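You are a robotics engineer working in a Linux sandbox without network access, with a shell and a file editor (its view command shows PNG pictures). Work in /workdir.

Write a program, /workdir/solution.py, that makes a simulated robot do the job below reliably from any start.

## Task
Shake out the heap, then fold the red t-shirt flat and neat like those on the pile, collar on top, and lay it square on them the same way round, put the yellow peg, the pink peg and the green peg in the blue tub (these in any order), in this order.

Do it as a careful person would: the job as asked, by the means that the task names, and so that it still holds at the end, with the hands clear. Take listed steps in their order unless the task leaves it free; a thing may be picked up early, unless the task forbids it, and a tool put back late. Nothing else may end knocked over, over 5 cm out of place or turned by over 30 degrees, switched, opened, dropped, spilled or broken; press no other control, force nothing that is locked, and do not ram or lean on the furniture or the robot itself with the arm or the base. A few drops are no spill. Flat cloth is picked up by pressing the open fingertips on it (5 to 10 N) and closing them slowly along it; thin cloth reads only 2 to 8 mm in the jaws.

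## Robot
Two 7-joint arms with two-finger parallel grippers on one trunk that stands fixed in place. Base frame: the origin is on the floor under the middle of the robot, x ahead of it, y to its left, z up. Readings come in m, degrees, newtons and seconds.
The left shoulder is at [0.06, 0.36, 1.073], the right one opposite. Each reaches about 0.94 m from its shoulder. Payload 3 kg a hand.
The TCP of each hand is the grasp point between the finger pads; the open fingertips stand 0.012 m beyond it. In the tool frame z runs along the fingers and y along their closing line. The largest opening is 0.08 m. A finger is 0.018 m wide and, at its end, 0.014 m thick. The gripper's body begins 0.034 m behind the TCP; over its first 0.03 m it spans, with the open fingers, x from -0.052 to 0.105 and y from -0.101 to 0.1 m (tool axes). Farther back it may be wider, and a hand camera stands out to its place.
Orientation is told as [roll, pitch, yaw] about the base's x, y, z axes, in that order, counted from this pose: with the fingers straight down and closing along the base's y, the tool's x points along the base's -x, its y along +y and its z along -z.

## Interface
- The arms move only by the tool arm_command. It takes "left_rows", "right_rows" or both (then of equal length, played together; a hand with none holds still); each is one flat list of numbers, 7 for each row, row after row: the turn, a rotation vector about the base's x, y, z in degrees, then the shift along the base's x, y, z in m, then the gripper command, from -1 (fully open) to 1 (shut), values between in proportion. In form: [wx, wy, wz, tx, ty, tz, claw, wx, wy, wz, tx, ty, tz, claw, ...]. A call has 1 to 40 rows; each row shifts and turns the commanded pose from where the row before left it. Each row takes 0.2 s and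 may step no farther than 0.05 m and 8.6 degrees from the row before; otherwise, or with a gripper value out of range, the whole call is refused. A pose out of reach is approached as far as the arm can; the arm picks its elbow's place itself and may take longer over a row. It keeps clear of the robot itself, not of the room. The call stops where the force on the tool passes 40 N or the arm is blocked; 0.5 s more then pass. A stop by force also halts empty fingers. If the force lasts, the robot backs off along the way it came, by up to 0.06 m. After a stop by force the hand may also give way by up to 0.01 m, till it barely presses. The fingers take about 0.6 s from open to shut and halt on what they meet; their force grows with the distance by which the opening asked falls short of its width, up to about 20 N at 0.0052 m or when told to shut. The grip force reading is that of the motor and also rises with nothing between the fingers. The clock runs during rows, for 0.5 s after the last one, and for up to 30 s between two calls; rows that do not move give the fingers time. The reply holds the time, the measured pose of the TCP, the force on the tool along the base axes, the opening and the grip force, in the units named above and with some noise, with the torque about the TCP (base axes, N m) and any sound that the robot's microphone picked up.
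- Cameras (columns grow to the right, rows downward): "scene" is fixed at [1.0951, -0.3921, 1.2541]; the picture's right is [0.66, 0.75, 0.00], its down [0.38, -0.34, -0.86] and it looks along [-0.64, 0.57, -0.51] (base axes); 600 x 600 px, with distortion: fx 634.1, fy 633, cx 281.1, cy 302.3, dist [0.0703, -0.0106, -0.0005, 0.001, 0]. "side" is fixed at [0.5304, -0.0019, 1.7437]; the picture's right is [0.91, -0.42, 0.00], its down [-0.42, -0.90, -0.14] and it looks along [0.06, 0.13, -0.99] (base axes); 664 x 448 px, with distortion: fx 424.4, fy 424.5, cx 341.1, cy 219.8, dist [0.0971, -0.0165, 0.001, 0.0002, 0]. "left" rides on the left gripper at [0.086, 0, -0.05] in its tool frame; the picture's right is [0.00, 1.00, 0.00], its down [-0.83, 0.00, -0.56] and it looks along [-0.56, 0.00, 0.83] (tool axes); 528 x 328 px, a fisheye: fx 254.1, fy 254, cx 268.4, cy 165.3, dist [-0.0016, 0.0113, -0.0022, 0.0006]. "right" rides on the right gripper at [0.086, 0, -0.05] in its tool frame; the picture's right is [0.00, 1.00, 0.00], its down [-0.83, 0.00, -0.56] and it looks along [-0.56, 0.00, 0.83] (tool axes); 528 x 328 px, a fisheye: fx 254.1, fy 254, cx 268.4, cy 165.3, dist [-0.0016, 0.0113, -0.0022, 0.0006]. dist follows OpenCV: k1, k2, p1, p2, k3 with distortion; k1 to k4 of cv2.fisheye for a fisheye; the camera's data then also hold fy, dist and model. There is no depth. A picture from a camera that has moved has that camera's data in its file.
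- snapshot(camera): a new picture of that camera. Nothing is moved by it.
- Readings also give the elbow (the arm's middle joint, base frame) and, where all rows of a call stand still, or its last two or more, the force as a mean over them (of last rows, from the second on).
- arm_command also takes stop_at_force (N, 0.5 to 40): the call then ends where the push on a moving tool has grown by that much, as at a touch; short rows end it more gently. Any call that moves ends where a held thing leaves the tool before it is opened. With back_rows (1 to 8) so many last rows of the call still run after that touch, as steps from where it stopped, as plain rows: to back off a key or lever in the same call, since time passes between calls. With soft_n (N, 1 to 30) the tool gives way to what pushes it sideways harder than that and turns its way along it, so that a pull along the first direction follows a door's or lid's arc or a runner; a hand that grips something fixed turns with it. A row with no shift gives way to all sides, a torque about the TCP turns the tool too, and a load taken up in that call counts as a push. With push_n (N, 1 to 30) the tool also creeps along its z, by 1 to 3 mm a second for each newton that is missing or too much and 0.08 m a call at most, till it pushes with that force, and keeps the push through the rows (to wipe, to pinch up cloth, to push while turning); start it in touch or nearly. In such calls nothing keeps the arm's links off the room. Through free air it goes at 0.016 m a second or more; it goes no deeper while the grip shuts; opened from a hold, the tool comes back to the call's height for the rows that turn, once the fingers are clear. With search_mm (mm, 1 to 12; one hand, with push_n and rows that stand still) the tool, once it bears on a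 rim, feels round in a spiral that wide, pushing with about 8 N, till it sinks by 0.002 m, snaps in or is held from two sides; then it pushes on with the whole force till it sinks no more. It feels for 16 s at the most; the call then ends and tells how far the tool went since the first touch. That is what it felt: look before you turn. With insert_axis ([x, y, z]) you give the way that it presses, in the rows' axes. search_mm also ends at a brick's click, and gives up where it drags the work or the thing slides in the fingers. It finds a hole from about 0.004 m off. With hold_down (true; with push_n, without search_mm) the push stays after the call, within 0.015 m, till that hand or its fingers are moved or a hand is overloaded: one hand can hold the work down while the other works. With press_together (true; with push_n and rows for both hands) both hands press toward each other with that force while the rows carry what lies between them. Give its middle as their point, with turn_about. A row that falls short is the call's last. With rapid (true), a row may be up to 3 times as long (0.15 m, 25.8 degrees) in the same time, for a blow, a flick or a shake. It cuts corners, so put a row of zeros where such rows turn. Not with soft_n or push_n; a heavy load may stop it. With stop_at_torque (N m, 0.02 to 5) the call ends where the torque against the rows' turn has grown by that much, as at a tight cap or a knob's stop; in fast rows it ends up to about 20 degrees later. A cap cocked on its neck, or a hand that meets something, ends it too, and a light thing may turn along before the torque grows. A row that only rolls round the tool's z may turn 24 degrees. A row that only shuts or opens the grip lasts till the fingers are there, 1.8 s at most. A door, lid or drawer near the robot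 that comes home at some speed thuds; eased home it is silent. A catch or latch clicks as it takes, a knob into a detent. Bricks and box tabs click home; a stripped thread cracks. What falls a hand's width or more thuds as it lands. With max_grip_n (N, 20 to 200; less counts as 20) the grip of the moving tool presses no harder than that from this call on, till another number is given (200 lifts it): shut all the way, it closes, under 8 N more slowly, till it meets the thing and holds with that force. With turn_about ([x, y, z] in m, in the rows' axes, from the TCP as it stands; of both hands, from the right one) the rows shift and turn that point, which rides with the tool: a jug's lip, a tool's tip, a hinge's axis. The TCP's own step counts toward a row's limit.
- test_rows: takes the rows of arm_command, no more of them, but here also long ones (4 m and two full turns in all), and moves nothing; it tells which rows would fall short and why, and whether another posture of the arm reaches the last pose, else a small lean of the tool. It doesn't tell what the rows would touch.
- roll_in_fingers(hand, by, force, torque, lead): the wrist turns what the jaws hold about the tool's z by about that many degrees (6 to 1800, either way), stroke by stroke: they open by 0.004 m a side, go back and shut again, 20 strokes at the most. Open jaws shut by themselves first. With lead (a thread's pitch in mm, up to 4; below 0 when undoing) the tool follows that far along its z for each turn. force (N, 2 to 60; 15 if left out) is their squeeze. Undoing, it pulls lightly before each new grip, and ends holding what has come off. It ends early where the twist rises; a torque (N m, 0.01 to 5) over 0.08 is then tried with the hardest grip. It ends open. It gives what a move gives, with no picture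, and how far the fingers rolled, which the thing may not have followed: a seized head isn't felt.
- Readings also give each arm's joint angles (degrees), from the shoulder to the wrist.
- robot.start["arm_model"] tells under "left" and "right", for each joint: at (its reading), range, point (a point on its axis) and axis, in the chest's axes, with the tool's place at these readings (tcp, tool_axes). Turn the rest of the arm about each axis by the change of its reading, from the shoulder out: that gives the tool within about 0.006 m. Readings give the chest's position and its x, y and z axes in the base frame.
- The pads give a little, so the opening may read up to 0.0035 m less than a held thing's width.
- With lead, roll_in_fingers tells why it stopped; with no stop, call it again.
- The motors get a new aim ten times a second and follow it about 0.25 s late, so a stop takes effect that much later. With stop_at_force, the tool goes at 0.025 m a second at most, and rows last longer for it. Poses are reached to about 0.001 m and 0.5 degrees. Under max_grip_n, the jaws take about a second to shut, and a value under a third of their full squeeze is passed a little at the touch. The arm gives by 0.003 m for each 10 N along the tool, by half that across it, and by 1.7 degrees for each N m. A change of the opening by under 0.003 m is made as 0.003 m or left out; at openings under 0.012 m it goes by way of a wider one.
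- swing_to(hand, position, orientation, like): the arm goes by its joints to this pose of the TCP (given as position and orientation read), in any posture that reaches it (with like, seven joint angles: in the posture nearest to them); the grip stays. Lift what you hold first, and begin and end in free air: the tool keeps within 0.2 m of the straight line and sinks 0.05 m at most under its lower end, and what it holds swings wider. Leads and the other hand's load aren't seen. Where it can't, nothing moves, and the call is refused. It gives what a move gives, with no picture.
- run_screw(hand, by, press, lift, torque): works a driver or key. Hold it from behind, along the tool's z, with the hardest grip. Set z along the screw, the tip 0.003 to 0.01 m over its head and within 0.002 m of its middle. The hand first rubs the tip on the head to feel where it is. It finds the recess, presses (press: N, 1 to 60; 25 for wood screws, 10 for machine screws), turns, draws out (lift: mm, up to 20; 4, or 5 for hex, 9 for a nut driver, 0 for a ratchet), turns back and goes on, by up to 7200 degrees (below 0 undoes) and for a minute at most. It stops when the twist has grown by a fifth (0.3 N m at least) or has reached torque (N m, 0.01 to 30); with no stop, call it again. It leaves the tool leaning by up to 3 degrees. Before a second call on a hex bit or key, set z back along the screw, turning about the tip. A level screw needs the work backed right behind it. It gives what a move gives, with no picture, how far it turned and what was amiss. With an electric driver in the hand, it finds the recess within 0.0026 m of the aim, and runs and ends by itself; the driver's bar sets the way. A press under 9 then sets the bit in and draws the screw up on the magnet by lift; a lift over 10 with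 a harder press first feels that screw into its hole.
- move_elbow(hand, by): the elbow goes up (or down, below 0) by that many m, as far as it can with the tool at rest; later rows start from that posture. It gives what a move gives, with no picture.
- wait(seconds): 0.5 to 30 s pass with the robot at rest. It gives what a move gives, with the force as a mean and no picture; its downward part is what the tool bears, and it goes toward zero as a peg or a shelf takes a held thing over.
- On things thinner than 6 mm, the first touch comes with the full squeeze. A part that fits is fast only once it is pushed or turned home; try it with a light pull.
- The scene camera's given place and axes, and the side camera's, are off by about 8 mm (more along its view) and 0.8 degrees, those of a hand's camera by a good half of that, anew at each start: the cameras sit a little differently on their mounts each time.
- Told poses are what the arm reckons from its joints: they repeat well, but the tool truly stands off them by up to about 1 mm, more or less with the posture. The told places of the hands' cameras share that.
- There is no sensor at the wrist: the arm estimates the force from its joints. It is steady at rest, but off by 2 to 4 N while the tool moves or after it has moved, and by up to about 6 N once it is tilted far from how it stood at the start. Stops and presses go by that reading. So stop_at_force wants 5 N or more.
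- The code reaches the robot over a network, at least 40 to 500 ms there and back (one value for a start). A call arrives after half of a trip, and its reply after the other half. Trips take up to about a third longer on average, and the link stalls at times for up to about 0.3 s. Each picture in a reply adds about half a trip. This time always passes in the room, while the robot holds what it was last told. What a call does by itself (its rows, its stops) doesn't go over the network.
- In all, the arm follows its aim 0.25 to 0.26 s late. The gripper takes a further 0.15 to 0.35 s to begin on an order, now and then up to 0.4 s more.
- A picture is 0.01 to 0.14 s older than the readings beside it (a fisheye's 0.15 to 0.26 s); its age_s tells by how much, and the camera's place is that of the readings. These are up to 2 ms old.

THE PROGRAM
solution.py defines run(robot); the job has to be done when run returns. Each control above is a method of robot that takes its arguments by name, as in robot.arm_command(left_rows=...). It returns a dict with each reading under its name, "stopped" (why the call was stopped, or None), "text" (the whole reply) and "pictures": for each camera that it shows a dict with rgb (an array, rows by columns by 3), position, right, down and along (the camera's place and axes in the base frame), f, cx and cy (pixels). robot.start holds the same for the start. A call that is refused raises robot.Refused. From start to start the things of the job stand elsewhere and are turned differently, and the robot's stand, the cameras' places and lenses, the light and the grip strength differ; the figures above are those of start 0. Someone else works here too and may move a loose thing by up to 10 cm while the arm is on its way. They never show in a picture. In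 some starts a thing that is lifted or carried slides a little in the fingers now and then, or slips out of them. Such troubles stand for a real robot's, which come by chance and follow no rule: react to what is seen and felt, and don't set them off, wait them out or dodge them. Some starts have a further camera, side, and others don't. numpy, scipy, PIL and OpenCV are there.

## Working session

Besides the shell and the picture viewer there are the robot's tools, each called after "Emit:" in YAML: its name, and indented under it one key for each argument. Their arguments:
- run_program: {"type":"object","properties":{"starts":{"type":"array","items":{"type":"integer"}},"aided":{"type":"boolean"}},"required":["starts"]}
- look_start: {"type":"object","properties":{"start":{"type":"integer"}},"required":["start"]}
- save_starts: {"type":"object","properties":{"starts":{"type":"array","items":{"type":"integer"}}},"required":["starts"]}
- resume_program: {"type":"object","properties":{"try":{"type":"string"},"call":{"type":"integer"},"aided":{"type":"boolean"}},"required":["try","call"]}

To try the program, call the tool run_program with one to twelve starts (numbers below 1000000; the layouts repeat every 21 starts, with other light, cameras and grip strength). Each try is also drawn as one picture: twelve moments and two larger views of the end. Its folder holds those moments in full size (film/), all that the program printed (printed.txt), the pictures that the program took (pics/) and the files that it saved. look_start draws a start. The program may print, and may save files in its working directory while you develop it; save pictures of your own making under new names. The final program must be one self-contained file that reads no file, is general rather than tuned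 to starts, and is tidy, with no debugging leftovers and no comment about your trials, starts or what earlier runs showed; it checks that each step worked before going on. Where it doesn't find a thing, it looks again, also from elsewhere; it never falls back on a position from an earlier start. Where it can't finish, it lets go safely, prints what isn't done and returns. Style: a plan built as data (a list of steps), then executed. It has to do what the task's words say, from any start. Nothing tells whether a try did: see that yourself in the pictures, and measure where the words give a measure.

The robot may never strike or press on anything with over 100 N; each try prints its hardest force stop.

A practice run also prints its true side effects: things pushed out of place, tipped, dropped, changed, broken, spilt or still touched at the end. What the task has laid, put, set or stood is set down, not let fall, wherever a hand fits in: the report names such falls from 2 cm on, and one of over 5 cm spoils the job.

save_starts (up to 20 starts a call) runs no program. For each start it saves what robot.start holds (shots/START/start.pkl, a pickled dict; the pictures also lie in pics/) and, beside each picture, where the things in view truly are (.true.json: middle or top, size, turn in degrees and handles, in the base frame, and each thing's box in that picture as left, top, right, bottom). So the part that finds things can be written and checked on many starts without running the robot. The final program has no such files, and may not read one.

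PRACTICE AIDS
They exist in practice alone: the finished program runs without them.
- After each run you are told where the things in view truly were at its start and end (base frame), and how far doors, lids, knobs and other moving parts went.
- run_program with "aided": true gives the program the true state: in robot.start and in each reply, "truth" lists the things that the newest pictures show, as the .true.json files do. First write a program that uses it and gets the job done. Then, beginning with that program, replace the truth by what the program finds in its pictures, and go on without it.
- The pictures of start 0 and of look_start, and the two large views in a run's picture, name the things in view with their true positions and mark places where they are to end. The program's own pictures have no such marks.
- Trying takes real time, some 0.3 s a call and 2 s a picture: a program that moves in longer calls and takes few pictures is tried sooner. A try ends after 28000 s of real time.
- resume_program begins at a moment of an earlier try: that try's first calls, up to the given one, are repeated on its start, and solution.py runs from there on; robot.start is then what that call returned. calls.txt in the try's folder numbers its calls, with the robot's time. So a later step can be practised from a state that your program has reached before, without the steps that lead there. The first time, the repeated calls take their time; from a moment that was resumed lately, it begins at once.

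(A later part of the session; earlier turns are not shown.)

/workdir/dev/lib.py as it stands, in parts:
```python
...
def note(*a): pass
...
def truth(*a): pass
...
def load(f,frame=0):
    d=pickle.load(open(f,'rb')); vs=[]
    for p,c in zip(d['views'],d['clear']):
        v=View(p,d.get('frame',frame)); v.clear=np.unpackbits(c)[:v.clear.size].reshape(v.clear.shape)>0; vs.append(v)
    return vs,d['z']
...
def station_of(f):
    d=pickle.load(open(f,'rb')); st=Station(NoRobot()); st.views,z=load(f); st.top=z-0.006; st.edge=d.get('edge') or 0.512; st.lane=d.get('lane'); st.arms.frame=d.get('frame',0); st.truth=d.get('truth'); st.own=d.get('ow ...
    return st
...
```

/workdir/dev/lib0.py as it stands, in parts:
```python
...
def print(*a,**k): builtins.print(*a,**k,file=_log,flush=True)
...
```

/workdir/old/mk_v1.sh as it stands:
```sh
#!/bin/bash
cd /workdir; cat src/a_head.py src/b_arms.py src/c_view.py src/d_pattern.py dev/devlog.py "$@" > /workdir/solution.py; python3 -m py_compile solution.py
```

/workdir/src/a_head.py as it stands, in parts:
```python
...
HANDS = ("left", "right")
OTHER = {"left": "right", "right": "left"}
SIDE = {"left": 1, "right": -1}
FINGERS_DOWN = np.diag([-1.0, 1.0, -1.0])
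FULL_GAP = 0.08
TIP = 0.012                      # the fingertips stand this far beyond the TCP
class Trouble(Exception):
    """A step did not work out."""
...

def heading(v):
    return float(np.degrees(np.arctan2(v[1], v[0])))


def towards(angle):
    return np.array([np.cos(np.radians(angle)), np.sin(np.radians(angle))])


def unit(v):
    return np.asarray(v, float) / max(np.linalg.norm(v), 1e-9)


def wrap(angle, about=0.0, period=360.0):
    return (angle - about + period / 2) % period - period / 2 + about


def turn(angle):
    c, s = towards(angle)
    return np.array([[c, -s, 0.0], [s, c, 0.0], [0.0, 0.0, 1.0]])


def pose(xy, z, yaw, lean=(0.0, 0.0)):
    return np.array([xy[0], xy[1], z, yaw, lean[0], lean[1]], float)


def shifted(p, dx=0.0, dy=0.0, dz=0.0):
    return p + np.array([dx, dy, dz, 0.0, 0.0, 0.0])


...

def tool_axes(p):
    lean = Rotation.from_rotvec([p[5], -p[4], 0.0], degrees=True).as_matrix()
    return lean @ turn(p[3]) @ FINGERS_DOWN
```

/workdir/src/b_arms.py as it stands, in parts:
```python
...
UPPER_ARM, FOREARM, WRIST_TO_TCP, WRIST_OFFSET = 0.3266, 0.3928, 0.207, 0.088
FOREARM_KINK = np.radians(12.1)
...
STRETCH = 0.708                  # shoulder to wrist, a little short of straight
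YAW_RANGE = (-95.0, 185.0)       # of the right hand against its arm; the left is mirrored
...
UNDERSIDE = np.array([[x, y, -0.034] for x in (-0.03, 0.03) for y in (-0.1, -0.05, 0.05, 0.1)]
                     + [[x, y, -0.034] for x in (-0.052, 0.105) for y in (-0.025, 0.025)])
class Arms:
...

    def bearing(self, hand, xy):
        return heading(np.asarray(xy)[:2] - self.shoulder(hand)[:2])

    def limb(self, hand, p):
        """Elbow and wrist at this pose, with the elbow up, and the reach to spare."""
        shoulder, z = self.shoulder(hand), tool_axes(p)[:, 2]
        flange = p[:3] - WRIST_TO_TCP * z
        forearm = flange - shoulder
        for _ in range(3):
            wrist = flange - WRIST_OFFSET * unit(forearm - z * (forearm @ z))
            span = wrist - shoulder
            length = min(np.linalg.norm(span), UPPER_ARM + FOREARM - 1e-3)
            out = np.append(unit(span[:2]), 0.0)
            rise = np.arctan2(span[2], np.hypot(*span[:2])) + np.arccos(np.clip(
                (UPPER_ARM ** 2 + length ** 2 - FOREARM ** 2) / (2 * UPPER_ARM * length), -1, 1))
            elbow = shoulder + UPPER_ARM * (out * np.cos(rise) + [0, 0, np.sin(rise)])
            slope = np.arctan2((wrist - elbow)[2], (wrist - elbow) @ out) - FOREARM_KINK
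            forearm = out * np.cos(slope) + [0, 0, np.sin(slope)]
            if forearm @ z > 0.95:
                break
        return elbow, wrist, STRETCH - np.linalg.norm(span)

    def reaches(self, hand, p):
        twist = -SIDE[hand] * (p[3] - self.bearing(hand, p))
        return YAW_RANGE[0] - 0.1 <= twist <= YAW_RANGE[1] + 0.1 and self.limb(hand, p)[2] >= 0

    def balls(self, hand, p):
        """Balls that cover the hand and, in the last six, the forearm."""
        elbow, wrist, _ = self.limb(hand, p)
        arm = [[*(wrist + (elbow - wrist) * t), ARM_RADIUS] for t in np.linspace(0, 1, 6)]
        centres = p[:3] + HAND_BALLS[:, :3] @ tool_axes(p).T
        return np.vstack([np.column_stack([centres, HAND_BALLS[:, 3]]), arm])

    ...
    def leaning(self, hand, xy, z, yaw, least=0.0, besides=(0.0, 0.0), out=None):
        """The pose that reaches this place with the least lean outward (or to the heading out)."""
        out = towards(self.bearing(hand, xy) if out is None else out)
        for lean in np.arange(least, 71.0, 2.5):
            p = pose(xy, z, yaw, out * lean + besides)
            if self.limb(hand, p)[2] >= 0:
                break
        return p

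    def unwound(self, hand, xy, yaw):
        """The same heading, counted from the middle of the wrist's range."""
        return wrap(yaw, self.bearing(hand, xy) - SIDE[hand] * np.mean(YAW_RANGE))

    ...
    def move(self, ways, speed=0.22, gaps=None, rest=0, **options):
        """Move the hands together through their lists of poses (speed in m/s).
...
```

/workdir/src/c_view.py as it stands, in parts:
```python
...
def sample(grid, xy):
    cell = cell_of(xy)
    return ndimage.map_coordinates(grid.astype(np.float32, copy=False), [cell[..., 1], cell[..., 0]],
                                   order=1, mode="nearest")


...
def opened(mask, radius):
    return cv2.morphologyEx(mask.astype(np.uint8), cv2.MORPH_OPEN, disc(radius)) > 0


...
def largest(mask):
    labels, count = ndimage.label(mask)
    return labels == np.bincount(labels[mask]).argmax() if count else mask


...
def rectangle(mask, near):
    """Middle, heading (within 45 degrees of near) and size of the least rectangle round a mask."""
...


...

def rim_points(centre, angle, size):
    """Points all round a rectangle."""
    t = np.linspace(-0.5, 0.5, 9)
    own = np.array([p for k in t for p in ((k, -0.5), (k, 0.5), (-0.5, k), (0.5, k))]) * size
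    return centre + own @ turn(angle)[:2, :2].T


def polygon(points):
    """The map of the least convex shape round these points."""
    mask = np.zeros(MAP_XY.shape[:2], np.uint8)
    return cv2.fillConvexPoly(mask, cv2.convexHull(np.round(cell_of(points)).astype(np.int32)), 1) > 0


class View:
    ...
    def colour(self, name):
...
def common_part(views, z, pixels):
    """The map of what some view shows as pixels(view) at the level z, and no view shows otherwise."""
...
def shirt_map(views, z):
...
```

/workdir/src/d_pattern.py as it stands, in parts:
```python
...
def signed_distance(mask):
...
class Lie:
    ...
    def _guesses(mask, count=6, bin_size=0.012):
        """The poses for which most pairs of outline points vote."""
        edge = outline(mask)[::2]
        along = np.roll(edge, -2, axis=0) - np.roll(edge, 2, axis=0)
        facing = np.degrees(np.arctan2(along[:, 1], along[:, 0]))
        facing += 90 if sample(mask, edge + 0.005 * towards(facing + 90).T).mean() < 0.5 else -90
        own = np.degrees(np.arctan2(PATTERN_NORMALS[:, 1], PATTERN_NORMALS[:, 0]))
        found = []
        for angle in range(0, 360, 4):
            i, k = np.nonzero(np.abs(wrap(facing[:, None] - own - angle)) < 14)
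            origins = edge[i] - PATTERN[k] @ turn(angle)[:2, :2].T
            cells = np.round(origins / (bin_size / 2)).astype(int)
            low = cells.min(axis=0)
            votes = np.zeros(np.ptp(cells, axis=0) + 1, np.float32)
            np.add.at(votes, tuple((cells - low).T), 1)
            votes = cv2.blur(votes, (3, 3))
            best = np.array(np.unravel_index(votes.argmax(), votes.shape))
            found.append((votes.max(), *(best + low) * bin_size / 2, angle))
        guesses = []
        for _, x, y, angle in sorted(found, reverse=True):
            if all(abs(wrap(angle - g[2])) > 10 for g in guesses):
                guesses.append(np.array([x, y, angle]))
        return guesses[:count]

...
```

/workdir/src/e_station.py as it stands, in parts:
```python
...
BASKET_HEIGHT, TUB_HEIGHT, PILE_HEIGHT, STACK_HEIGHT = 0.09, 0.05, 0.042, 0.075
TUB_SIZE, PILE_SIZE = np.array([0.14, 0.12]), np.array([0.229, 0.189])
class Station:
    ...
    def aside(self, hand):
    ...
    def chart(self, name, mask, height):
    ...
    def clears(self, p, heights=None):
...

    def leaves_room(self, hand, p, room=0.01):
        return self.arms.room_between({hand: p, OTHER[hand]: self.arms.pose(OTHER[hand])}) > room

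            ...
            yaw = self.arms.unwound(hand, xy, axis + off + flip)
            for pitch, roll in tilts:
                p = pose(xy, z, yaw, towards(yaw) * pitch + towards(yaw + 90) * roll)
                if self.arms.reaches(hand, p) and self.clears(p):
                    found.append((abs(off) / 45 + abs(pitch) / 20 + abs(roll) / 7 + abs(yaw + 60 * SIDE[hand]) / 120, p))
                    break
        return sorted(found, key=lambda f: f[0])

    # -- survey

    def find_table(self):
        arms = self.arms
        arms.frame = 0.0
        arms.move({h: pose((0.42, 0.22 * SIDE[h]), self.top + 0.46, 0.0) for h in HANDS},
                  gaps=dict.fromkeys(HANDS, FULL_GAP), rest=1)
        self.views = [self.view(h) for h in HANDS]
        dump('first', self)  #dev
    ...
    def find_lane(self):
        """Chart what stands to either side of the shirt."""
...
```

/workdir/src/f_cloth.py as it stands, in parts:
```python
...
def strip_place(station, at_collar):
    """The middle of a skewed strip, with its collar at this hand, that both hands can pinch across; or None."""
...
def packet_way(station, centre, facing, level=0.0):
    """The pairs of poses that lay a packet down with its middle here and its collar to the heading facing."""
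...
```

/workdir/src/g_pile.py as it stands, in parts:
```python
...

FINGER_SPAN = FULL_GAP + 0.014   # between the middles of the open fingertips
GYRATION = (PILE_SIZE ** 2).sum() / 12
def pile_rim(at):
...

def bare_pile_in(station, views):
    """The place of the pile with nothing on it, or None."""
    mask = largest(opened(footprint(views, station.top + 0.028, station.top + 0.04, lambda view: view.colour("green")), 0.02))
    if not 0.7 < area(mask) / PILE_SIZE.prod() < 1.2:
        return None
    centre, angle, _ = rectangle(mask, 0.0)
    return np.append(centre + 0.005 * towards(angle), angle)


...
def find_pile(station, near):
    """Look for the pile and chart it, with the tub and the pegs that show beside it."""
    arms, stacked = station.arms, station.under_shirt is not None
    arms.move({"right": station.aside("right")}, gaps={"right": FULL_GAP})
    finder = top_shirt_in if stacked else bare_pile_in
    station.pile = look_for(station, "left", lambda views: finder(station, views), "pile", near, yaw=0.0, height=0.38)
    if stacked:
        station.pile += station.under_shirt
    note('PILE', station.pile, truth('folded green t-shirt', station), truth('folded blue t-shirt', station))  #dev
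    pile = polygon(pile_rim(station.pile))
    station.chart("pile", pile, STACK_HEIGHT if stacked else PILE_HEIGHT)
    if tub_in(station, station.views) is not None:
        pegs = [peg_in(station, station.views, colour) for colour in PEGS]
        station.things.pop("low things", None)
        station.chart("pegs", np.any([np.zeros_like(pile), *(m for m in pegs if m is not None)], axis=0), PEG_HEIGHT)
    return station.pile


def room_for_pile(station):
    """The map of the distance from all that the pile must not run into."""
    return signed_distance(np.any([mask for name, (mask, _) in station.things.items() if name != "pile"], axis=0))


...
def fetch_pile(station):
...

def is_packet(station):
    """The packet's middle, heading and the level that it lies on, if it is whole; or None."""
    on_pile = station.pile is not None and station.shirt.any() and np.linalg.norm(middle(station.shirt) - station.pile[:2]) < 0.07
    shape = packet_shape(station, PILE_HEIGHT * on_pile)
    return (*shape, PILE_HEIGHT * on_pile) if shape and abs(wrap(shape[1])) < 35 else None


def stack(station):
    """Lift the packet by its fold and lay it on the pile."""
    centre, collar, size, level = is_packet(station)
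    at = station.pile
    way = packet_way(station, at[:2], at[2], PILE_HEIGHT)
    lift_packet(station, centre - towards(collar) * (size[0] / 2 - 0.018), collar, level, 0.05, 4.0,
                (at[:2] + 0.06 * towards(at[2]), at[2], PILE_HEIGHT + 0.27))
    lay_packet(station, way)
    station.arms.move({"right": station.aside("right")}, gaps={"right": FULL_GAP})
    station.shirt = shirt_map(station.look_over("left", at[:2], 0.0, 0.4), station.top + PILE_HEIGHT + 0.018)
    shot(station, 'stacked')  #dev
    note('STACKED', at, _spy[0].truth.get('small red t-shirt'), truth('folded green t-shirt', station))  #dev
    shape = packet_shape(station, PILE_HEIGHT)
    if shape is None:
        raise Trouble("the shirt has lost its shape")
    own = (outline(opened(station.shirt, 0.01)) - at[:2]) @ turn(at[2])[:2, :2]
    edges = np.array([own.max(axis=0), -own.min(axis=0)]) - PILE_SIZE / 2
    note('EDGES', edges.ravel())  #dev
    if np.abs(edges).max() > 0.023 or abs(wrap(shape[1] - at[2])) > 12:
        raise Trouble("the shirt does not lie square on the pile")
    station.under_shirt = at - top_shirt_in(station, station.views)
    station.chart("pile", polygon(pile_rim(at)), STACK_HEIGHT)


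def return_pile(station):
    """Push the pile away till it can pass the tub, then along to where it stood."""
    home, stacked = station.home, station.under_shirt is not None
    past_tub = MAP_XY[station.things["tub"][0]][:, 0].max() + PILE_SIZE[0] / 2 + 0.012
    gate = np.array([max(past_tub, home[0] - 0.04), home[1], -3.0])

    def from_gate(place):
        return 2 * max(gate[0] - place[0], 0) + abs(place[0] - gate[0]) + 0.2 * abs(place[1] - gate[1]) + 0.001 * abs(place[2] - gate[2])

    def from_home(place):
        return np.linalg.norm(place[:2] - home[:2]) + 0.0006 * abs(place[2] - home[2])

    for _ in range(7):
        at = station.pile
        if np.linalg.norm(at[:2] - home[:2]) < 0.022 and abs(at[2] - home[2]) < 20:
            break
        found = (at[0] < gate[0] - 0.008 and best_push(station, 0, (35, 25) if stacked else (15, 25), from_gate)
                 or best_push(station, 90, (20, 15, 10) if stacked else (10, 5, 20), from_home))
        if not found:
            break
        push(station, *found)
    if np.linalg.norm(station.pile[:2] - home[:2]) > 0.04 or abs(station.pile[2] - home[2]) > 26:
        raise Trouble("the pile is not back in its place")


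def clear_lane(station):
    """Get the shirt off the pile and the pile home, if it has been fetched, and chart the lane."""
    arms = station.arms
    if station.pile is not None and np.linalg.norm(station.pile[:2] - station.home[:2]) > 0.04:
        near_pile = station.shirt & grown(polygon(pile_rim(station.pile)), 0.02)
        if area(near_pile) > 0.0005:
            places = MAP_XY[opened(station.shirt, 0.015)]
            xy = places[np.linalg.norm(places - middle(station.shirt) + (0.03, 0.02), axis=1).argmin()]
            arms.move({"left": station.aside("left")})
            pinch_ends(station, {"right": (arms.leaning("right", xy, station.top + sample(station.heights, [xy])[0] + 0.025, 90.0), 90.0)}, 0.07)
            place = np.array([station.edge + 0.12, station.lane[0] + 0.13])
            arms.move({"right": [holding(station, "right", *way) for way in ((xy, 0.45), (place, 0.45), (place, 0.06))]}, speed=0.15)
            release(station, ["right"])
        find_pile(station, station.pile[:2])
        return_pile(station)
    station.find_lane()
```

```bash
        dump('look', self, self.shirt)  #dev
''')
sub(f,'''        self.heights = np.max([grown(m, 0.012) * np.float32(h) for m, h in self.things.values()], axis=0)
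''','''        self.heights = self.heights_without(None)

    def heights_without(self, left_out):
        return np.max([grown(m, 0.012) * np.float32(h) for name, (m, h) in self.things.items() if name != left_out], axis=0)
''')
sub(f,'''    def clears(self, p):
        under = p[:3] + UNDERSIDE @ tool_axes(p).T
        return (under[:, 2] > self.top + sample(self.heights, under) + 0.004).all()''','''    def clears(self, p, heights=None):
        under = p[:3] + UNDERSIDE @ tool_axes(p).T
        return (under[:, 2] > self.top + sample(self.heights if heights is None else heights, under) + 0.004).all()''')
sub(f,'''        arms.frame, self.edge = near_edge(self.views, self.top)
''','''        arms.frame, edge = near_edge(self.views, self.top)
        self.edge = edge + EDGE_ROUNDING
''')
sub(f,'USUAL_TABLE_TOP = 0.74 ','EDGE_ROUNDING = 0.007            # the flat top begins this far behind the edge that is seen\nUSUAL_TABLE_TOP = 0.74 ')
sub(f,'''        """Chart what stands to either side of the shirt; returns the map of the shirt."""
        shirt = self.look()
''','''        """Chart what stands to either side of the shirt."""
        self.look()
        if area(self.shirt) < 0.005:
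            raise Trouble("the red t-shirt is not to be seen")
''')
sub(f,'''        return shirt

    def feel_top(self, shirt):''','''
    def feel_top(self):''')
sub(f,'grown(shirt |','grown(self.shirt |')
sub(f,'''    station.feel_top(station.find_lane())''','''    station.find_lane()
    station.feel_top()''')
f='src/h_pegs.py'
sub(f,'''def look_for(station, hand, finder, what, near):
    """Look at a place, then from other sides of it, till the finder gives something."""
    for shift, height in (((0, 0), 0.33), ((0, 0.12), 0.45), ((0, -0.15), 0.45), ((0.1, 0), 0.45)):
        found = finder(station.look_over(hand, near + shift, -90 * SIDE[hand], height))''','''def look_for(station, hand, finder, what, near, yaw=None, height=0.33):
    """Look at a place, then from other sides of it, till the finder gives something."""
    for *shift, higher in ((0, 0, 0), (0, 0.12, 0.1), (0, -0.15, 0.1), (0.1, 0, 0.1)):
        found = finder(station.look_over(hand, np.add(near, shift), -90 * SIDE[hand] if yaw is None else yaw, height + higher))''')
sub('src/f_cloth.py',"        held, let_off = arms.pose(OTHER[free]), arms.pose(free)\n","")
EOF
python3 - <<'EOF'
import json,glob
t={}
for f in glob.glob('/workdir/shots/19/pics/*.true.json'): t.update({x['name']:x for x in json.load(open(f))['things']})
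print(list(t))
EOF
grep -h "gree" runs/025_start19/printed.txt | head -3; python3 - <<'EOF'
import pickle,glob
d=pickle.load(open(glob.glob('/workdir/runs/030_start0/v02*.pkl')[0],'rb')); print(d['truth'])
EOF
```

```text
['small red t-shirt', 'yellow peg', 'peg tub', 'pink peg', 'green peg', 'blue tub']
{'small red t-shirt': {'name': 'small red t-shirt', 'centre': [0.77, -0.113, 0.775], 'corners': [[0.769, -0.206, 0.747], [0.874, -0.122, 0.747], [0.764, 0.007, 0.751], [0.664, -0.084, 0.742]], 'top_z': 0.857, 'own_corners': [[0.763, -0.157, 0.741], [0.743, -0.107, 0.742], [0.76, 0.003, 0.741], [0.828, -0.153, 0.741]], 'lies_open': 0.18, 'neck': [0.771, -0.083, 0.796]}, 'yellow peg': {'name': 'yellow peg', 'centre': [0.555, 0.381, 0.749], 'size': [0.084, 0.023, 0.018], 'yaw': -144.0, 'tilt': 0, 'foot_top_z': [0.74, 0.758]}, 'peg tub': {'name': 'peg tub', 'top': [0.643, 0.187, 0.744], 'size': [0.114, 0.134], 'yaw': -58.0}, 'pink peg': {'name': 'pink peg', 'centre': [0.641, 0.384, 0.749], 'size': [0.084, 0.023, 0.018], 'yaw': -94.0, 'tilt': 0, 'foot_top_z': [0.74, 0.758]}, 'green peg': {'name': 'green peg', 'centre': [0.702, 0.365, 0.749], 'size': [0.084, 0.023, 0.018], 'yaw': -90.0, 'tilt': 0, 'foot_top_z': [0.74, 0.758]}, 'blue tub': {'name': 'blue tub', 'centre': [0.643, 0.187, 0.765], 'size': [0.12, 0.14, 0.05], 'yaw': -58.0, 'tilt': 0, 'foot_top_z': [0.74, 0.79]}}
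```

```bash
cd /workdir && python3 - <<'EOF'
import json,glob
t={}
for f in glob.glob('/workdir/shots/3/pics/*.true.json'): t.update({x['name']:x for x in json.load(open(f))['things']})
print(list(t))
EOF
cat > dev/t_plan.py <<'EOF'
import sys
exec(open('/workdir/dev/lib.py').read())
import json
def setup(n):
    st=station_of(glob.glob(f'runs/030_start{n}/v02*.pkl')[0]); st.edge+=0.007
    def look(hands=None): st.shirt=shirt_map(st.views,st.top+0.006)
    st.look=look; st.find_lane(); return st
def sim_find(st,near):
    pile=polygon(pile_rim(st.pile)); st.chart('pile',pile,STACK_HEIGHT if st.under_shirt is not None else PILE_HEIGHT); return st.pile
find_pile=sim_find
def push(st,hand,poses,goal):
    print('    push',hand,poses[0],'->',goal); st.pile=goal; sim_find(st,None)
def pull(st,d):
    st.pile=st.pile-np.append(d*towards(st.pile[2]),0); print('    pull',round(d,3),st.pile); sim_find(st,None)
for n in map(int,sys.argv[1:]):
    st=setup(n); t0=time.time()
    home=bare_pile_in(st,st.views)
    if home is None:
        m=largest(opened(common_part(st.views,st.top+0.04,lambda v:v.colour('green')),0.02)); c,a,s=rectangle(m,0); home=np.append(c,a)
    print(n,'lane',st.lane,'home',home,'strip L/R',strip_place(st,'left'),strip_place(st,'right'))
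    first = max(min(st.lane[1] - 0.125, 0.11) - 0.235, st.lane[0] + 0.115)
    for y in np.arange(first,st.mid+0.01,0.01):
        place=np.array([st.edge+0.138,y])
        if None not in packet_way(st,place,0.0): break
    print('   packet',round(first,3),place,'%.1fs'%(time.time()-t0))
    st.things.pop('low things'); T=st.truth['blue tub']; st.chart('tub',polygon(rim_points(np.array(T['centre'][:2]),T['yaw'],np.array(T['size'][:2]))),0.05)
    st.chart('pegs',np.any([polygon(rim_points(np.array(T['centre'][:2]),T['yaw'],np.array(T['size'][:2]))) for k,T in st.truth.items() if k.endswith('peg')],axis=0),0.018)
    st.pile=home; st.shirt=polygon(rim_points(place,0,np.array([0.226,0.2]))); st.look=lambda:None
    try:
        fetch_pile(st); print('   fetched',st.pile,None not in packet_way(st,st.pile[:2],st.pile[2],PILE_HEIGHT),'%.1fs'%(time.time()-t0))
        st.under_shirt=np.zeros(3); sim_find(st,None); return_pile(st); print('   home',st.pile-home,'%.1fs'%(time.time()-t0))
    except Trouble as e: print('   TROUBLE',e)
EOF
(python3 dev/t_plan.py 0 1 2 3 4 > /tmp/a.txt 2>&1 & python3 dev/t_plan.py 5 6 7 8 10 11 > /tmp/b.txt 2>&1; wait); cat /tmp/a.txt /tmp/b.txt
```

```text
['small red t-shirt', 'yellow peg', 'peg tub', 'pink peg', 'green peg', 'blue tub', 'folded green t-shirt', 'folded blue t-shirt']
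0 lane [-0.356  0.124] home [0.889 0.19  5.711] strip L/R [ 0.691 -0.116] None
   packet -0.236 [ 0.659 -0.236] 0.7s
    push left [  0.842   0.317   0.763 -84.289   6.169 -11.443] -> [ 0.906  0.081 11.711]
    pull 0.088 [ 0.82   0.063 11.711]
   TROUBLE the pile can't be brought within reach
1 lane [-0.342  0.172] home [0.842 0.232 5.711] strip L/R [ 0.685 -0.085] None
   packet -0.188 [ 0.653 -0.188] 0.5s
    push left [  0.812   0.36    0.762 -84.289   5.473  -4.478] -> [ 0.832  0.043 -6.289]
    pull 0.042 [ 0.79   0.048 -6.289]
   fetched [ 0.79   0.048 -6.289] True 3.3s
    push left [   0.636    0.065    0.76  -186.289   34.789   -3.834] -> [ 0.83   0.044 -3.889]
    push right [ 0.787 -0.086  0.764 86.111  6.345 19.615] -> [  0.856   0.151 -21.889]
    push left [ 0.775  0.041  0.759 68.111  5.592 13.919] -> [  0.882   0.216 -21.889]
   TROUBLE the pile is not back in its place
2 lane [-0.404  0.16 ] home [  0.87    0.238 -19.44 ] strip L/R [ 0.689 -0.122] None
   packet -0.2 [ 0.657 -0.2  ] 0.7s
    pull 0.044 [  0.829   0.253 -19.44 ]
    push left [   0.84     0.388    0.763 -109.44     0.721  -12.98 ] -> [ 0.801  0.126 -7.44 ]
    push left [  0.818   0.255   0.758 -97.44   -0.647  -4.958] -> [ 0.789  0.027 -7.44 ]
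   fetched [ 0.789  0.027 -7.44 ] True 4.3s
    push left [   0.632    0.029    0.76  -187.44    34.705   -4.532] -> [ 0.828  0.024 -2.64 ]
    push right [ 0.788 -0.107  0.764 87.36   5.916 19.748] -> [  0.859   0.149 -20.64 ]
    push left [ 0.78   0.037  0.764 69.36  11.729 16.954] -> [  0.891   0.233 -20.64 ]
   home [ 0.021 -0.005 -1.2  ] 5.6s
3 lane [-0.334  0.216] home [ 0.885  0.27  -6.34 ] strip L/R [ 0.683 -0.059] [ 0.683 -0.034]
   packet -0.144 [ 0.651 -0.144] 0.5s
    pull 0.036 [ 0.849  0.274 -6.34 ]
    push left [  0.845   0.406   0.763 -96.34    3.644 -12.479] -> [  0.802   0.1   -18.34 ]
   fetched [  0.802   0.1   -18.34 ] True 3.8s
    push left [   0.728   -0.015    0.759 -108.34     6.293   18.984] -> [  0.889   0.269 -30.34 ]
   home [  0.004  -0.001 -24.   ] 4.6s
4 lane [-0.346  0.196] home [ 0.867  0.262 12.529] strip L/R [ 0.687 -0.075] [ 0.687 -0.029]
   packet -0.164 [ 0.655 -0.164] 0.5s
    push left [  0.806   0.383   0.763 -77.471   7.484 -10.63 ] -> [ 0.911  0.067 12.529]
    pull 0.048 [ 0.864  0.057 12.529]
   TROUBLE the pile can't be brought within reach
5 lane [-0.238  0.22 ] home [0.881 0.389 0.   ] strip L/R [ 0.691 -0.009] [ 0.691 -0.009]
   packet -0.123 [ 0.659 -0.123] 0.4s
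    pull 0.052 [0.829 0.389 0.   ]
    push left [  0.811   0.519   0.758 -90.      0.     -5.   ] -> [0.854 0.1   6.   ]
    pull 0.076 [0.779 0.092 6.   ]
    pull 0.015 [0.764 0.091 6.   ]
    pull 0.015 [0.749 0.089 6.   ]
   fetched [0.749 0.089 6.   ] True 3.7s
    push left [   0.594    0.073    0.76  -174.      34.808    3.658] -> [0.848 0.094 0.   ]
   TROUBLE the pile is not back in its place
6 lane [-0.358  0.146] home [0.877 0.258 2.726] strip L/R [ 0.685 -0.106] None
   packet -0.214 [ 0.653 -0.184] 1.0s
   TROUBLE there is no place where both hands reach the pile
7 lane [-0.314  0.246] home [ 0.864  0.338 19.654] strip L/R [ 0.689 -0.034] [ 0.689 -0.006]
   packet -0.125 [ 0.657 -0.125] 0.4s
    push left [  0.803   0.456   0.763 -70.346   8.745  -9.619] -> [0.897 0.172 7.654]
    push left [  0.846   0.297   0.763 -82.346   6.554 -11.227] -> [ 0.909  0.103 11.854]
    pull 0.04 [ 0.87   0.095 11.854]
   TROUBLE the pile can't be brought within reach
8 lane [-0.302  0.232] home [  0.853   0.301 -15.945] strip L/R [ 0.689 -0.035] [ 0.689 -0.014]
   packet -0.128 [ 0.657 -0.128] 0.5s
    pull 0.016 [  0.838   0.305 -15.945]
    push left [   0.841    0.441    0.763 -105.945    1.511  -12.912] -> [  0.802   0.18  -15.945]
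    push left [   0.837    0.305    0.758 -105.945   -1.374   -4.808] -> [  0.788   0.132 -15.945]
    pull 0.016 [  0.773   0.137 -15.945]
   fetched [  0.773   0.137 -15.945] True 4.6s
   TROUBLE the pile is not back in its place
10 lane [-0.236  0.252] home [0.876 0.326 6.582] strip L/R [0.687 0.008] [0.687 0.008]
   packet -0.121 [ 0.655 -0.121] 0.3s
    push left [  0.843   0.454   0.763 -83.418   6.343 -11.348] -> [0.895 0.167 6.582]
    push left [  0.862   0.295   0.763 -83.418   6.343 -11.348] -> [ 0.905  0.108 13.782]
    pull 0.044 [ 0.862  0.097 13.782]
   TROUBLE the pile can't be brought within reach
11 lane [-0.374  0.156] home [ 0.844  0.219 -3.576] strip L/R [ 0.691 -0.109] None
   packet -0.204 [ 0.659 -0.204] 0.4s
    push left [  0.818   0.35    0.758 -93.576  -0.312  -4.99 ] -> [ 0.832  0.029 -3.576]
    pull 0.036 [ 0.796  0.032 -3.576]
   fetched [ 0.796  0.032 -3.576] True 3.3s
    push left [   0.641    0.041    0.76  -183.576   34.932   -2.183] -> [ 0.806  0.031 -3.576]
    push right [ 0.764 -0.099  0.764 86.424  6.238 19.649] -> [  0.836   0.178 -15.576]
    push left [   0.768    0.059    0.759 -105.576    5.37    19.265] -> [  0.847   0.216 -15.576]
   home [  0.003  -0.003 -12.   ] 4.5s
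```

```bash
cd /workdir && cat > dev/sub.py <<'EOF'
def sub(f,a,b,n=1):
    f='/workdir/src/'+f if not f.startswith('/') else f
    s=open(f).read(); assert s.count(a)>=1,(f,a); open(f,'w').write(s.replace(a,b) if n==0 else s.replace(a,b,n))
def cut(f,a,b,new):
    """replace from the start of a up to (not including) b"""
    f='/workdir/src/'+f; s=open(f).read(); i=s.index(a); k=len(s) if b is None else s.index(b,i+1); open(f,'w').write(s[:i]+new+s[k:])
EOF
python3 - <<'EOF'
exec(open('/workdir/dev/sub.py').read())
cut('a_head.py','def heading','def wrap','''def heading(v):
    v = np.asarray(v)
    return np.degrees(np.arctan2(v[..., 1], v[..., 0]))


def towards(angle):
    return np.stack([np.cos(np.radians(angle)), np.sin(np.radians(angle))], axis=-1)


def dot(a, b):
    return (a * b).sum(axis=-1, keepdims=True)


def unit(v):
    v = np.asarray(v, float)
    return v / np.sqrt(np.maximum(dot(v, v), 1e-18))


''')
cut('a_head.py','def pose','def shifted','''def pose(xy, z, yaw, lean=(0.0, 0.0)):
    p = np.empty(np.shape(xy)[:-1] + (6,))
    p[..., :2], p[..., 2], p[..., 3], p[..., 4:] = xy, z, yaw, lean
    return p


''')
cut('a_head.py','def tool_axes',None,'''def tool_axes(p):
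    poses = np.reshape(p, (-1, 6))
    lean = Rotation.from_rotvec(poses[:, [5, 4, 3]] * (1, -1, 0), degrees=True)
    yaw = Rotation.from_rotvec(poses[:, [5, 4, 3]] * (0, 0, 1), degrees=True)
    return ((lean * yaw).as_matrix() @ FINGERS_DOWN).reshape(np.shape(p)[:-1] + (3, 3))
''')
sub('a_head.py','FINGERS_DOWN =','UP = np.array([0.0, 0.0, 1.0])\nFINGERS_DOWN =')
cut('b_arms.py','    def bearing','    def balls','''    def bearing(self, hand, xy):
        return heading(np.asarray(xy)[..., :2] - self.shoulder(hand)[:2])

    def limb(self, hand, p):
        """Elbow and wrist at these poses, with the elbow up, and the reach to spare."""
        shoulder, z = self.shoulder(hand), tool_axes(p)[..., 2]
        flange = p[..., :3] - WRIST_TO_TCP * z
        forearm = flange - shoulder
        for _ in range(3):
            wrist = flange - WRIST_OFFSET * unit(forearm - z * dot(forearm, z))
            span = wrist - shoulder
            out, needed = unit(span * (1 - UP)), np.sqrt(dot(span, span))
            length = np.minimum(needed, UPPER_ARM + FOREARM - 1e-3)
            rise = np.arctan2(span[..., 2:], dot(span, out)) + np.arccos(np.clip(
                (UPPER_ARM ** 2 + length ** 2 - FOREARM ** 2) / (2 * UPPER_ARM * length), -1, 1))
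            elbow = shoulder + UPPER_ARM * (out * np.cos(rise) + UP * np.sin(rise))
            slope = np.arctan2((wrist - elbow)[..., 2:], dot(wrist - elbow, out)) - FOREARM_KINK
            bent = out * np.cos(slope) + UP * np.sin(slope)
            forearm = np.where(dot(bent, z) > 0.95, forearm, bent)
        return elbow, wrist, STRETCH - needed[..., 0]

    def reaches(self, hand, p, spare=0.0):
        twist = -SIDE[hand] * (p[..., 3] - self.bearing(hand, p))
        return (twist > YAW_RANGE[0] - 0.1) & (twist < YAW_RANGE[1] + 0.1) & (self.limb(hand, p)[2] >= spare)

''')
cut('b_arms.py','        out = towards(self.bearing','    def unwound','''        leans = np.arange(least, 71.0, 2.5)[:, None] * towards(self.bearing(hand, xy) if out is None else out)
        poses = pose(np.broadcast_to(xy, leans.shape), z, yaw, leans + besides)
        spare = self.limb(hand, poses)[2]
        return poses[np.minimum(spare, 0.0).argmax()]

''')
sub('d_pattern.py','towards(facing + 90).T','towards(facing + 90)')
cut('e_station.py','    def clears','    def leaves_room','''    def clears(self, p, heights=None):
        """Whether the hand's body is above the table and the things on it at these poses."""
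        under = p[..., None, :3] + UNDERSIDE @ np.swapaxes(tool_axes(p), -1, -2)
        return (under[..., 2] > self.top + sample(self.heights if heights is None else heights, under) + 0.004).all(axis=-1)

''')
cut('e_station.py','        found = []\n        tilts','    # -- survey','''        off, flip, pitch, roll = np.array(list(itertools.product(
            range(-slack, slack + 1, 15), (0, 180), (0, -10, 10, -18, 18, -24, -30), (0, 4, -4, 8, -8, 13, -13)))).T
        yaw = self.arms.unwound(hand, xy, axis + off + flip)
        poses = pose(np.broadcast_to(xy, (len(yaw), 2)), z, yaw, towards(yaw) * pitch[:, None] + towards(yaw + 90) * roll[:, None])
        costs = abs(off) / 45 + abs(pitch) / 20 + abs(roll) / 7 + abs(yaw + 60 * SIDE[hand]) / 120
        best = {}
        for i in sorted(np.flatnonzero(self.arms.reaches(hand, poses) & self.clears(poses)), key=costs.__getitem__):
            best.setdefault(yaw[i], (costs[i], poses[i]))
        return list(best.values())

''')
cut('c_view.py','def rim_points','def polygon','''def rim_points(at, size):
    """Points all round the rectangles of this size at these places (x, y, heading)."""
    own = np.array([p for k in np.linspace(-0.5, 0.5, 7) for p in ((k, -0.5), (k, 0.5), (-0.5, k), (0.5, k))]) * size
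    at = np.asarray(at)[..., None, :]
    return at[..., :2] + own[:, :1] * towards(at[..., 2]) + own[:, 1:] * towards(at[..., 2] + 90)


''')
f='g_pile.py'
cut(f,'FINGER_SPAN =','def bare_pile_in','''PULL = 180                       # a slide's direction counts from that heading; this one is drawn by the top
LONGEST_SLIDE = {PULL: 0.15, 0: 0.13, 90: 0.34, -90: 0.34}
MOST_BEND = 170.0                # degrees per metre of a push
GYRATION = (PILE_SIZE ** 2).sum() / 12
FINGER_SPAN = FULL_GAP + 0.014   # between the middles of the open fingertips
FARTHEST = 0.915                 # from its shoulder, a hand still lays a packet down


def pile_map(at):
    return polygon(rim_points(at, PILE_SIZE))


''')
sub(f,'polygon(pile_rim(station.pile))','pile_map(station.pile)',0)
sub(f,'polygon(pile_rim(at))','pile_map(at)',0)
cut(f,'def room_for_pile','def is_packet','''def hand_at_pile(station, hand, at, side, offset, lean, roll, flip):
    """The poses that slide the pile at these places: two fingertips against its side, or one on its near edge."""
    onward, across = towards(at[..., 2] + side), towards(at[..., 2] + side + 90)
    if side == PULL:
        xy = at[..., :2] + onward * (PILE_SIZE[0] / 2 - 0.025)
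        yaw = station.arms.unwound(hand, xy, at[..., 2] - 90 + flip)
        return pose(xy, station.top + PILE_HEIGHT + TIP - 0.008, yaw, -12 * onward)
    sin, cos = np.sin(np.radians(lean)), np.cos(np.radians(lean))
    xy = at[..., :2] + across * offset - onward * (PILE_SIZE[int(side != 0)] / 2 + 0.009 + TIP * sin)
    z = station.top + 0.005 + TIP * cos + 0.009 * sin + 0.054 * np.sin(np.radians(roll))
    yaw = station.arms.unwound(hand, xy, at[..., 2] + side + flip)
    return pose(xy, z, yaw, onward * lean + across * roll * np.sign(-side or 1))


def hands_for(station, ways, side, bends, room, spare):
    """For each way of the pile, the hand (or -1 if there is none) and the poses that slide it along."""
    stacked, heights = station.under_shirt is not None, station.heights_without("pile")
    leans = {PULL: (0,), 0: (35, 25)}.get(side, (20, 25, 14) if stacked else (5, 13, 21))
    rolls, shifts = ((0, 6), (0, 0.018, 0.034)) if abs(side) == 90 else ((0,), (0,))
    behind = ways[:, :1] - 0.025 * (side != PULL) * np.pad(towards(ways[:, :1, 2] + side), ((0, 0), (0, 0), (0, 1)))
    ways = np.concatenate([behind, ways], axis=1)
    hands, poses = np.full(len(ways), -1), np.zeros((*ways.shape[:2], 6))
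    for shift, lean, roll, hand, flip in itertools.product(shifts, leans, rolls, HANDS, (0, 180)):
        todo = np.flatnonzero(hands < 0)
        offset = shift * np.sign(side) - GYRATION * np.radians(bends[todo, None, None])
        p = hand_at_pile(station, hand, ways[todo], side, offset, lean, roll, flip)
        for check in (lambda q: station.arms.reaches(hand, q[:, [0, -1]], spare),
                      lambda q: station.arms.reaches(hand, q, spare) & station.clears(q, heights),
                      lambda q: np.minimum(*(sample(room, q[..., :2] + towards(q[..., 3] + s) * FINGER_SPAN / 2)
                                             for s in (90, -90))) > 0.014):
            if len(todo):
                good = check(p).all(axis=1)
                todo, p = todo[good], p[good]
        hands[todo], poses[todo] = HANDS.index(hand), p
    return hands, poses


def next_slide(station, sides, miss, count=100000, steps=6):
    """The first slide (side, hand, poses, place reached) of the series that best lessens miss(place); or None.

    A series has one arc or none towards each of the sides; many are drawn by chance and tried on the model.
    """
    rng, shape = np.random.default_rng(0), (count, len(sides))
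    lengths = rng.uniform(0.015, [LONGEST_SLIDE[s] for s in sides], shape) * (rng.random(shape) < 0.55)
    bends = rng.uniform(-MOST_BEND, MOST_BEND, shape) * rng.random(shape) ** 0.5 * (np.array(sides) != PULL)
    step, turning = (np.repeat(a / steps, steps, axis=1) for a in (lengths, lengths * bends))
    angles = station.pile[2] + turning.cumsum(axis=1)
    xy = station.pile[:2] + (step[..., None] * towards(angles - turning / 2 + np.repeat(sides, steps))).cumsum(axis=1)
    ways = np.concatenate([np.broadcast_to(station.pile, (count, 1, 3)), np.dstack([xy, angles])], axis=1)
    misses = miss(ways[:, -1])
    costs = misses + 0.012 * (lengths > 0).sum(axis=1) + 0.02 * lengths.sum(axis=1) + 0.0001 * np.abs(lengths * bends).sum(axis=1)
    order = costs.argsort()
    order = order[(misses[order] < miss(station.pile) - 0.004) & (np.abs(angles[order]).max(axis=1) < 33)]
    room = signed_distance(np.any([mask for name, (mask, _) in station.things.items() if name != "pile"], axis=0))
    least_room = min(sample(room, rim_points(station.pile, PILE_SIZE)).min() - 0.003, 0.008)
    for left in np.array_split(order[:24000], 8):
        left = left[sample(room, rim_points(ways[left], PILE_SIZE)).min(axis=(1, 2)) > least_room]
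        first = {}
        for k, side in enumerate(sides):
            now = left[lengths[left, k] > 0]
            way = ways[now, k * steps:(k + 1) * steps + 1]
            hands, poses = hands_for(station, way, side, bends[now, k], room, 0.004 * lengths[now, :k].any(axis=1).all())
            for i, hand, p, places in zip(now, hands, poses, way):
                first.setdefault(i, (side, HANDS[hand], p, places[-1]))
            left = left[~np.isin(left, now[hands < 0])]
        if len(left):
            note('SERIES', [(s, ways[left[0], (k + 1) * steps]) for k, s in enumerate(sides) if lengths[left[0], k] > 0], len(left))  #dev
            return first[left[0]]
    return None


def slide(station, side, hand, poses, goal):
    arms = station.arms
    note('SLIDE', side, hand, poses[0], poses[-1], 'goal', goal)  #dev
    if not all(station.leaves_room(hand, shifted(p, dz=dz), 0.03) for p in poses[[0, -1]] for dz in (0.0, 0.15)):
        arms.move({OTHER[hand]: station.aside(OTHER[hand])})
    arms.move({hand: [shifted(poses[0], dx=-0.03, dz=0.16), shifted(poses[0], dz=0.08), shifted(poses[0], dz=0.002 * (side == PULL))]},
              speed=(0.22, 0.2, 0.1), gaps={hand: FULL_GAP})
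    if side == PULL:
        arms.move({hand: arms.pose(hand)}, rest=6, push_n=10)
        arms.move({hand: arms.pose(hand) + poses[-1] - poses[0]}, speed=0.015, push_n=10)
        arms.move({hand: shifted(arms.pose(hand), dz=0.1)})
    else:
        back = shifted(poses[-1], *(-0.02 * towards(goal[2] + side)))
        arms.move({hand: [*poses[1:], back, shifted(back, dx=-0.02, dz=0.14)]}, speed=[0.05] * len(poses) + [0.15])
    find_pile(station, goal[:2])


def fetch_pile(station):
    """Slide the pile past the tub and nearer, till both hands can lay the packet on it."""
    arms = station.arms

    def out_of_reach(at):
        ends = {h: at[..., :2] + PACKET_WAY[0][0] * towards(at[..., 2]) + CLAMP_SPAN / 2 * towards(at[..., 2] + 90 * SIDE[h])
                for h in HANDS}
        farthest = np.maximum(*(np.linalg.norm(ends[h] - arms.shoulder(h)[:2], axis=-1) for h in HANDS))
        return 3 * np.maximum(farthest - FARTHEST, 0) + 0.001 * np.abs(at[..., 2] + 10)

    station.chart("packet", opened(station.shirt, 0.01), 0.035)
    find_pile(station, (station.edge + 0.35, station.lane[1] + 0.12) if station.pile is None else station.pile[:2])
    if station.home is None:
        station.home = station.pile
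    for _ in range(7):
        if None not in packet_way(station, station.pile[:2], station.pile[2], PILE_HEIGHT):
            station.unchart("packet")
            return station.look()
        found = next_slide(station, (PULL, -90, PULL, -90, PULL), out_of_reach)
        if found is None:
            break
        slide(station, *found)
    raise Trouble("the pile can't be brought within reach")


''')
cut(f,'def return_pile','def clear_lane','''def return_pile(station):
    """Slide the pile round the tub to where it stood."""
    home = station.home

    def from_home(at):
        off = np.abs(at[..., 2] - home[2])
        return 2 * np.linalg.norm(at[..., :2] - home[:2], axis=-1) + 0.0007 * off + 0.004 * np.maximum(off - 15, 0)

    for _ in range(7):
        found = from_home(station.pile) > 0.05 and next_slide(station, (0, 90, 0, 90, 90), from_home)
        if not found:
            break
        slide(station, *found)
    if np.linalg.norm(station.pile[:2] - home[:2]) > 0.04 or abs(station.pile[2] - home[2]) > 26:
        raise Trouble("the pile is not back in its place")


''')
sub(f,'''        station.things.pop("low things", None)
''','''        station.unchart("low things")
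''')
sub('e_station.py','''    def heights_without''','''    def unchart(self, name):
        self.things.pop(name, None)
        self.heights = self.heights_without(None)

    def heights_without''')
f='/workdir/dev/t_plan.py'
sub(f,'polygon(pile_rim(st.pile))','pile_map(st.pile)')
s=open(f).read(); i=s.index('def push'); k=s.index('for n in map')
s=s[:i]+'''rng=np.random.default_rng(1)
def slide(st,side,hand,poses,goal):
    err=np.r_[rng.normal(0,0.004,2),rng.normal(0,1.5)]
    print('    slide',side,hand,poses[0].round(2),'->',goal); st.pile=goal+err; sim_find(st,None)
def rect_map(c,a,s): return polygon(rim_points(np.r_[c[:2],a],np.array(s[:2])))
'''+s[k:]
s=s.replace("polygon(rim_points(np.array(T['centre'][:2]),T['yaw'],np.array(T['size'][:2])))","rect_map(T['centre'],T['yaw'],T['size'])").replace("polygon(rim_points(place,0,np.array([0.226,0.2])))","rect_map(place,0,[0.226,0.2])")
open(f,'w').write(s)
EOF
cat > dev/tp.sh <<'EOF'
cd /workdir; (OMP_NUM_THREADS=1 python3 dev/t_plan.py 0 1 2 3 4 > /tmp/a.txt 2>&1 & OMP_NUM_THREADS=1 python3 dev/t_plan.py 5 6 7 8 10 11 > /tmp/b.txt 2>&1; wait); cat /tmp/a.txt /tmp/b.txt
EOF
bash dev/tp.sh
```

```text
0 lane [-0.356  0.124] home [0.889 0.19  5.711] strip L/R [ 0.691 -0.116] None
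   packet -0.236 [ 0.659 -0.236] 0.6s
   TROUBLE the pile can't be brought within reach
1 lane [-0.342  0.172] home [0.842 0.232 5.711] strip L/R [ 0.685 -0.085] None
   packet -0.188 [ 0.653 -0.188] 0.5s
    slide -90 left [  0.81   0.36   0.77 -84.29   8.06 -20.3 ] -> [ 0.836  0.063 -9.786]
    slide 180 left [  0.75   0.08   0.79 -99.29  11.84  -1.94] -> [ 0.78   0.075 -9.291]
   fetched [ 0.775  0.079 -8.621] True 3.8s
   TROUBLE the pile is not back in its place
2 lane [-0.404  0.16 ] home [  0.87    0.238 -19.44 ] strip L/R [ 0.689 -0.122] None
   packet -0.2 [ 0.657 -0.2  ] 0.5s
    slide 180 left [   0.79    0.27    0.79 -109.44   11.32   -3.99] -> [  0.845   0.247 -19.44 ]
    slide -90 left [   0.85    0.38    0.76 -108.89    4.06   -6.67] -> [  0.792   0.11  -21.057]
   fetched [  0.794   0.11  -20.237] True 5.3s
    slide 90 left [   0.74   -0.01    0.76 -110.24    4.84   13.14] -> [  0.856   0.244 -29.837]
   home [ -0.017   0.005 -11.12 ] 7.8s
3 lane [-0.334  0.216] home [ 0.885  0.27  -6.34 ] strip L/R [ 0.683 -0.059] [ 0.683 -0.034]
   packet -0.144 [ 0.651 -0.144] 0.5s
    slide -90 left [  0.86   0.4    0.76 -96.34   5.41  -5.63] -> [ 0.872  0.099 -2.115]
    slide 180 left [  0.78   0.1    0.79 -92.55  11.99  -0.53] -> [ 0.756  0.104 -2.554]
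   fetched [ 0.753  0.103 -2.542] True 3.8s
   TROUBLE the pile is not back in its place
4 lane [-0.346  0.196] home [ 0.867  0.262 12.529] strip L/R [ 0.687 -0.075] [ 0.687 -0.029]
   packet -0.164 [ 0.655 -0.164] 0.9s
    slide -90 left [  0.81   0.38   0.76 -77.47   8.68 -11.39] -> [0.887 0.099 1.537]
    slide 180 left [  0.8    0.1    0.79 -86.95  11.98   0.64] -> [0.748 0.097 3.047]
   fetched [0.737 0.089 2.785] True 4.7s
    slide 0 left [   0.58    0.08    0.76 -177.22   34.96    1.7 ] -> [0.763 0.091 2.517]
    slide 0 left [   0.61    0.08    0.76 -177.16   34.96    1.74] -> [0.816 0.094 2.433]
    slide 90 right [ 0.78 -0.04  0.76 91.87  5.35 20.18] -> [ 0.828  0.178 -5.389]
    slide 90 left [  0.78   0.05   0.76 -94.39   7.06  13.5 ] -> [ 0.838  0.203 -5.803]
    slide 90 left [  0.8    0.07   0.76 -95.55   7.33  13.35] -> [ 0.84   0.263 -2.358]
   home [ -0.026  -0.004 -15.911] 20.4s
5 lane [-0.238  0.22 ] home [0.881 0.389 0.   ] strip L/R [ 0.691 -0.009] [ 0.691 -0.009]
   packet -0.123 [ 0.659 -0.123] 0.5s
    slide -90 left [  0.85   0.52   0.76 -90.     6.    -5.  ] -> [ 0.875  0.096 -2.342]
    slide 180 left [  0.79   0.1    0.79 -91.85  11.99  -0.39] -> [ 0.753  0.104 -1.846]
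   fetched [ 0.748  0.107 -1.177] True 3.7s
   TROUBLE the pile is not back in its place
6 lane [-0.358  0.146] home [0.877 0.258 2.726] strip L/R [ 0.685 -0.106] None
   packet -0.214 [ 0.653 -0.184] 0.9s
    slide -90 left [  0.84   0.39   0.77 -87.27   6.99 -20.69] -> [ 0.877  0.038 -2.892]
    slide 180 left [  0.78   0.04   0.79 -92.35  11.99  -0.49] -> [ 0.777  0.044 -2.345]
   fetched [ 0.778  0.044 -1.525] True 3.9s
    slide 0 left [   0.62    0.03    0.76 -181.52   34.99   -0.93] -> [0.805 0.045 2.77 ]
    slide 90 right [ 0.79 -0.09  0.76 92.05 -0.71 19.99] -> [  0.82    0.166 -18.434]
    slide 90 left [   0.79    0.04    0.76 -108.87   12.15   16.98] -> [  0.85    0.267 -12.267]
   home [ -0.03    0.008 -14.981] 20.5s
7 lane [-0.314  0.246] home [ 0.864  0.338 19.654] strip L/R [ 0.689 -0.034] [ 0.689 -0.006]
   packet -0.125 [ 0.657 -0.125] 0.5s
    slide -90 left [  0.8    0.45   0.77 -70.35  12.71 -17.76] -> [0.908 0.153 7.117]
    slide 180 left [  0.82   0.15   0.79 -81.37  11.86   1.8 ] -> [0.777 0.139 8.627]
    slide 180 left [  0.68   0.12   0.79 -81.63  11.87   1.75] -> [0.724 0.125 8.365]
   fetched [0.722 0.126 8.691] True 5.5s
    slide 0 left [   0.57    0.08    0.76 -171.31   34.6     5.29] -> [ 0.829  0.159 26.068]
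   TROUBLE the pile is not back in its place
8 lane [-0.302  0.232] home [  0.853   0.301 -15.945] strip L/R [ 0.689 -0.035] [ 0.689 -0.014]
   packet -0.128 [ 0.657 -0.128] 0.5s
    slide -90 left [   0.85    0.44    0.76 -105.95    4.4    -6.46] -> [  0.838   0.246 -14.745]
    slide -90 left [   0.86    0.38    0.76 -103.75    4.64   -6.28] -> [  0.798   0.072 -16.855]
   fetched [  0.796   0.066 -16.603] True 3.8s
    slide 90 left [   0.73   -0.05    0.76 -106.6     9.75   11.7 ] -> [  0.853   0.301 -10.762]
   home [ 0.001 -0.005  4.158] 6.5s
10 lane [-0.236  0.252] home [0.876 0.326 6.582] strip L/R [0.687 0.008] [0.687 0.008]
   packet -0.121 [ 0.655 -0.121] 0.4s
    slide -90 left [  0.83   0.45   0.76 -83.42   7.45 -12.23] -> [ 0.885  0.122 -1.816]
    slide 180 left [  0.79   0.12   0.79 -91.96  11.99  -0.41] -> [ 0.743  0.124 -1.964]
   fetched [ 0.744  0.124 -2.723] True 4.2s
   TROUBLE the pile is not back in its place
11 lane [-0.374  0.156] home [ 0.844  0.219 -3.576] strip L/R [ 0.691 -0.109] None
   packet -0.204 [ 0.659 -0.204] 0.6s
    slide -90 left [  0.84   0.35   0.76 -93.58   5.68  -5.36] -> [  0.823   0.043 -10.269]
    slide 180 left [  0.74   0.06   0.79 -99.79  11.83  -2.04] -> [ 0.795  0.051 -9.787]
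   fetched [  0.791   0.054 -10.54 ] True 4.2s
    slide 90 right [ 0.75 -0.07  0.76 79.46  3.66 19.66] -> [  0.805   0.106 -18.135]
    slide 90 left [   0.75   -0.02    0.76 -106.76    9.78   11.67] -> [  0.844   0.22  -16.647]
   home [ -0.001  -0.004 -13.541] 8.7s
```

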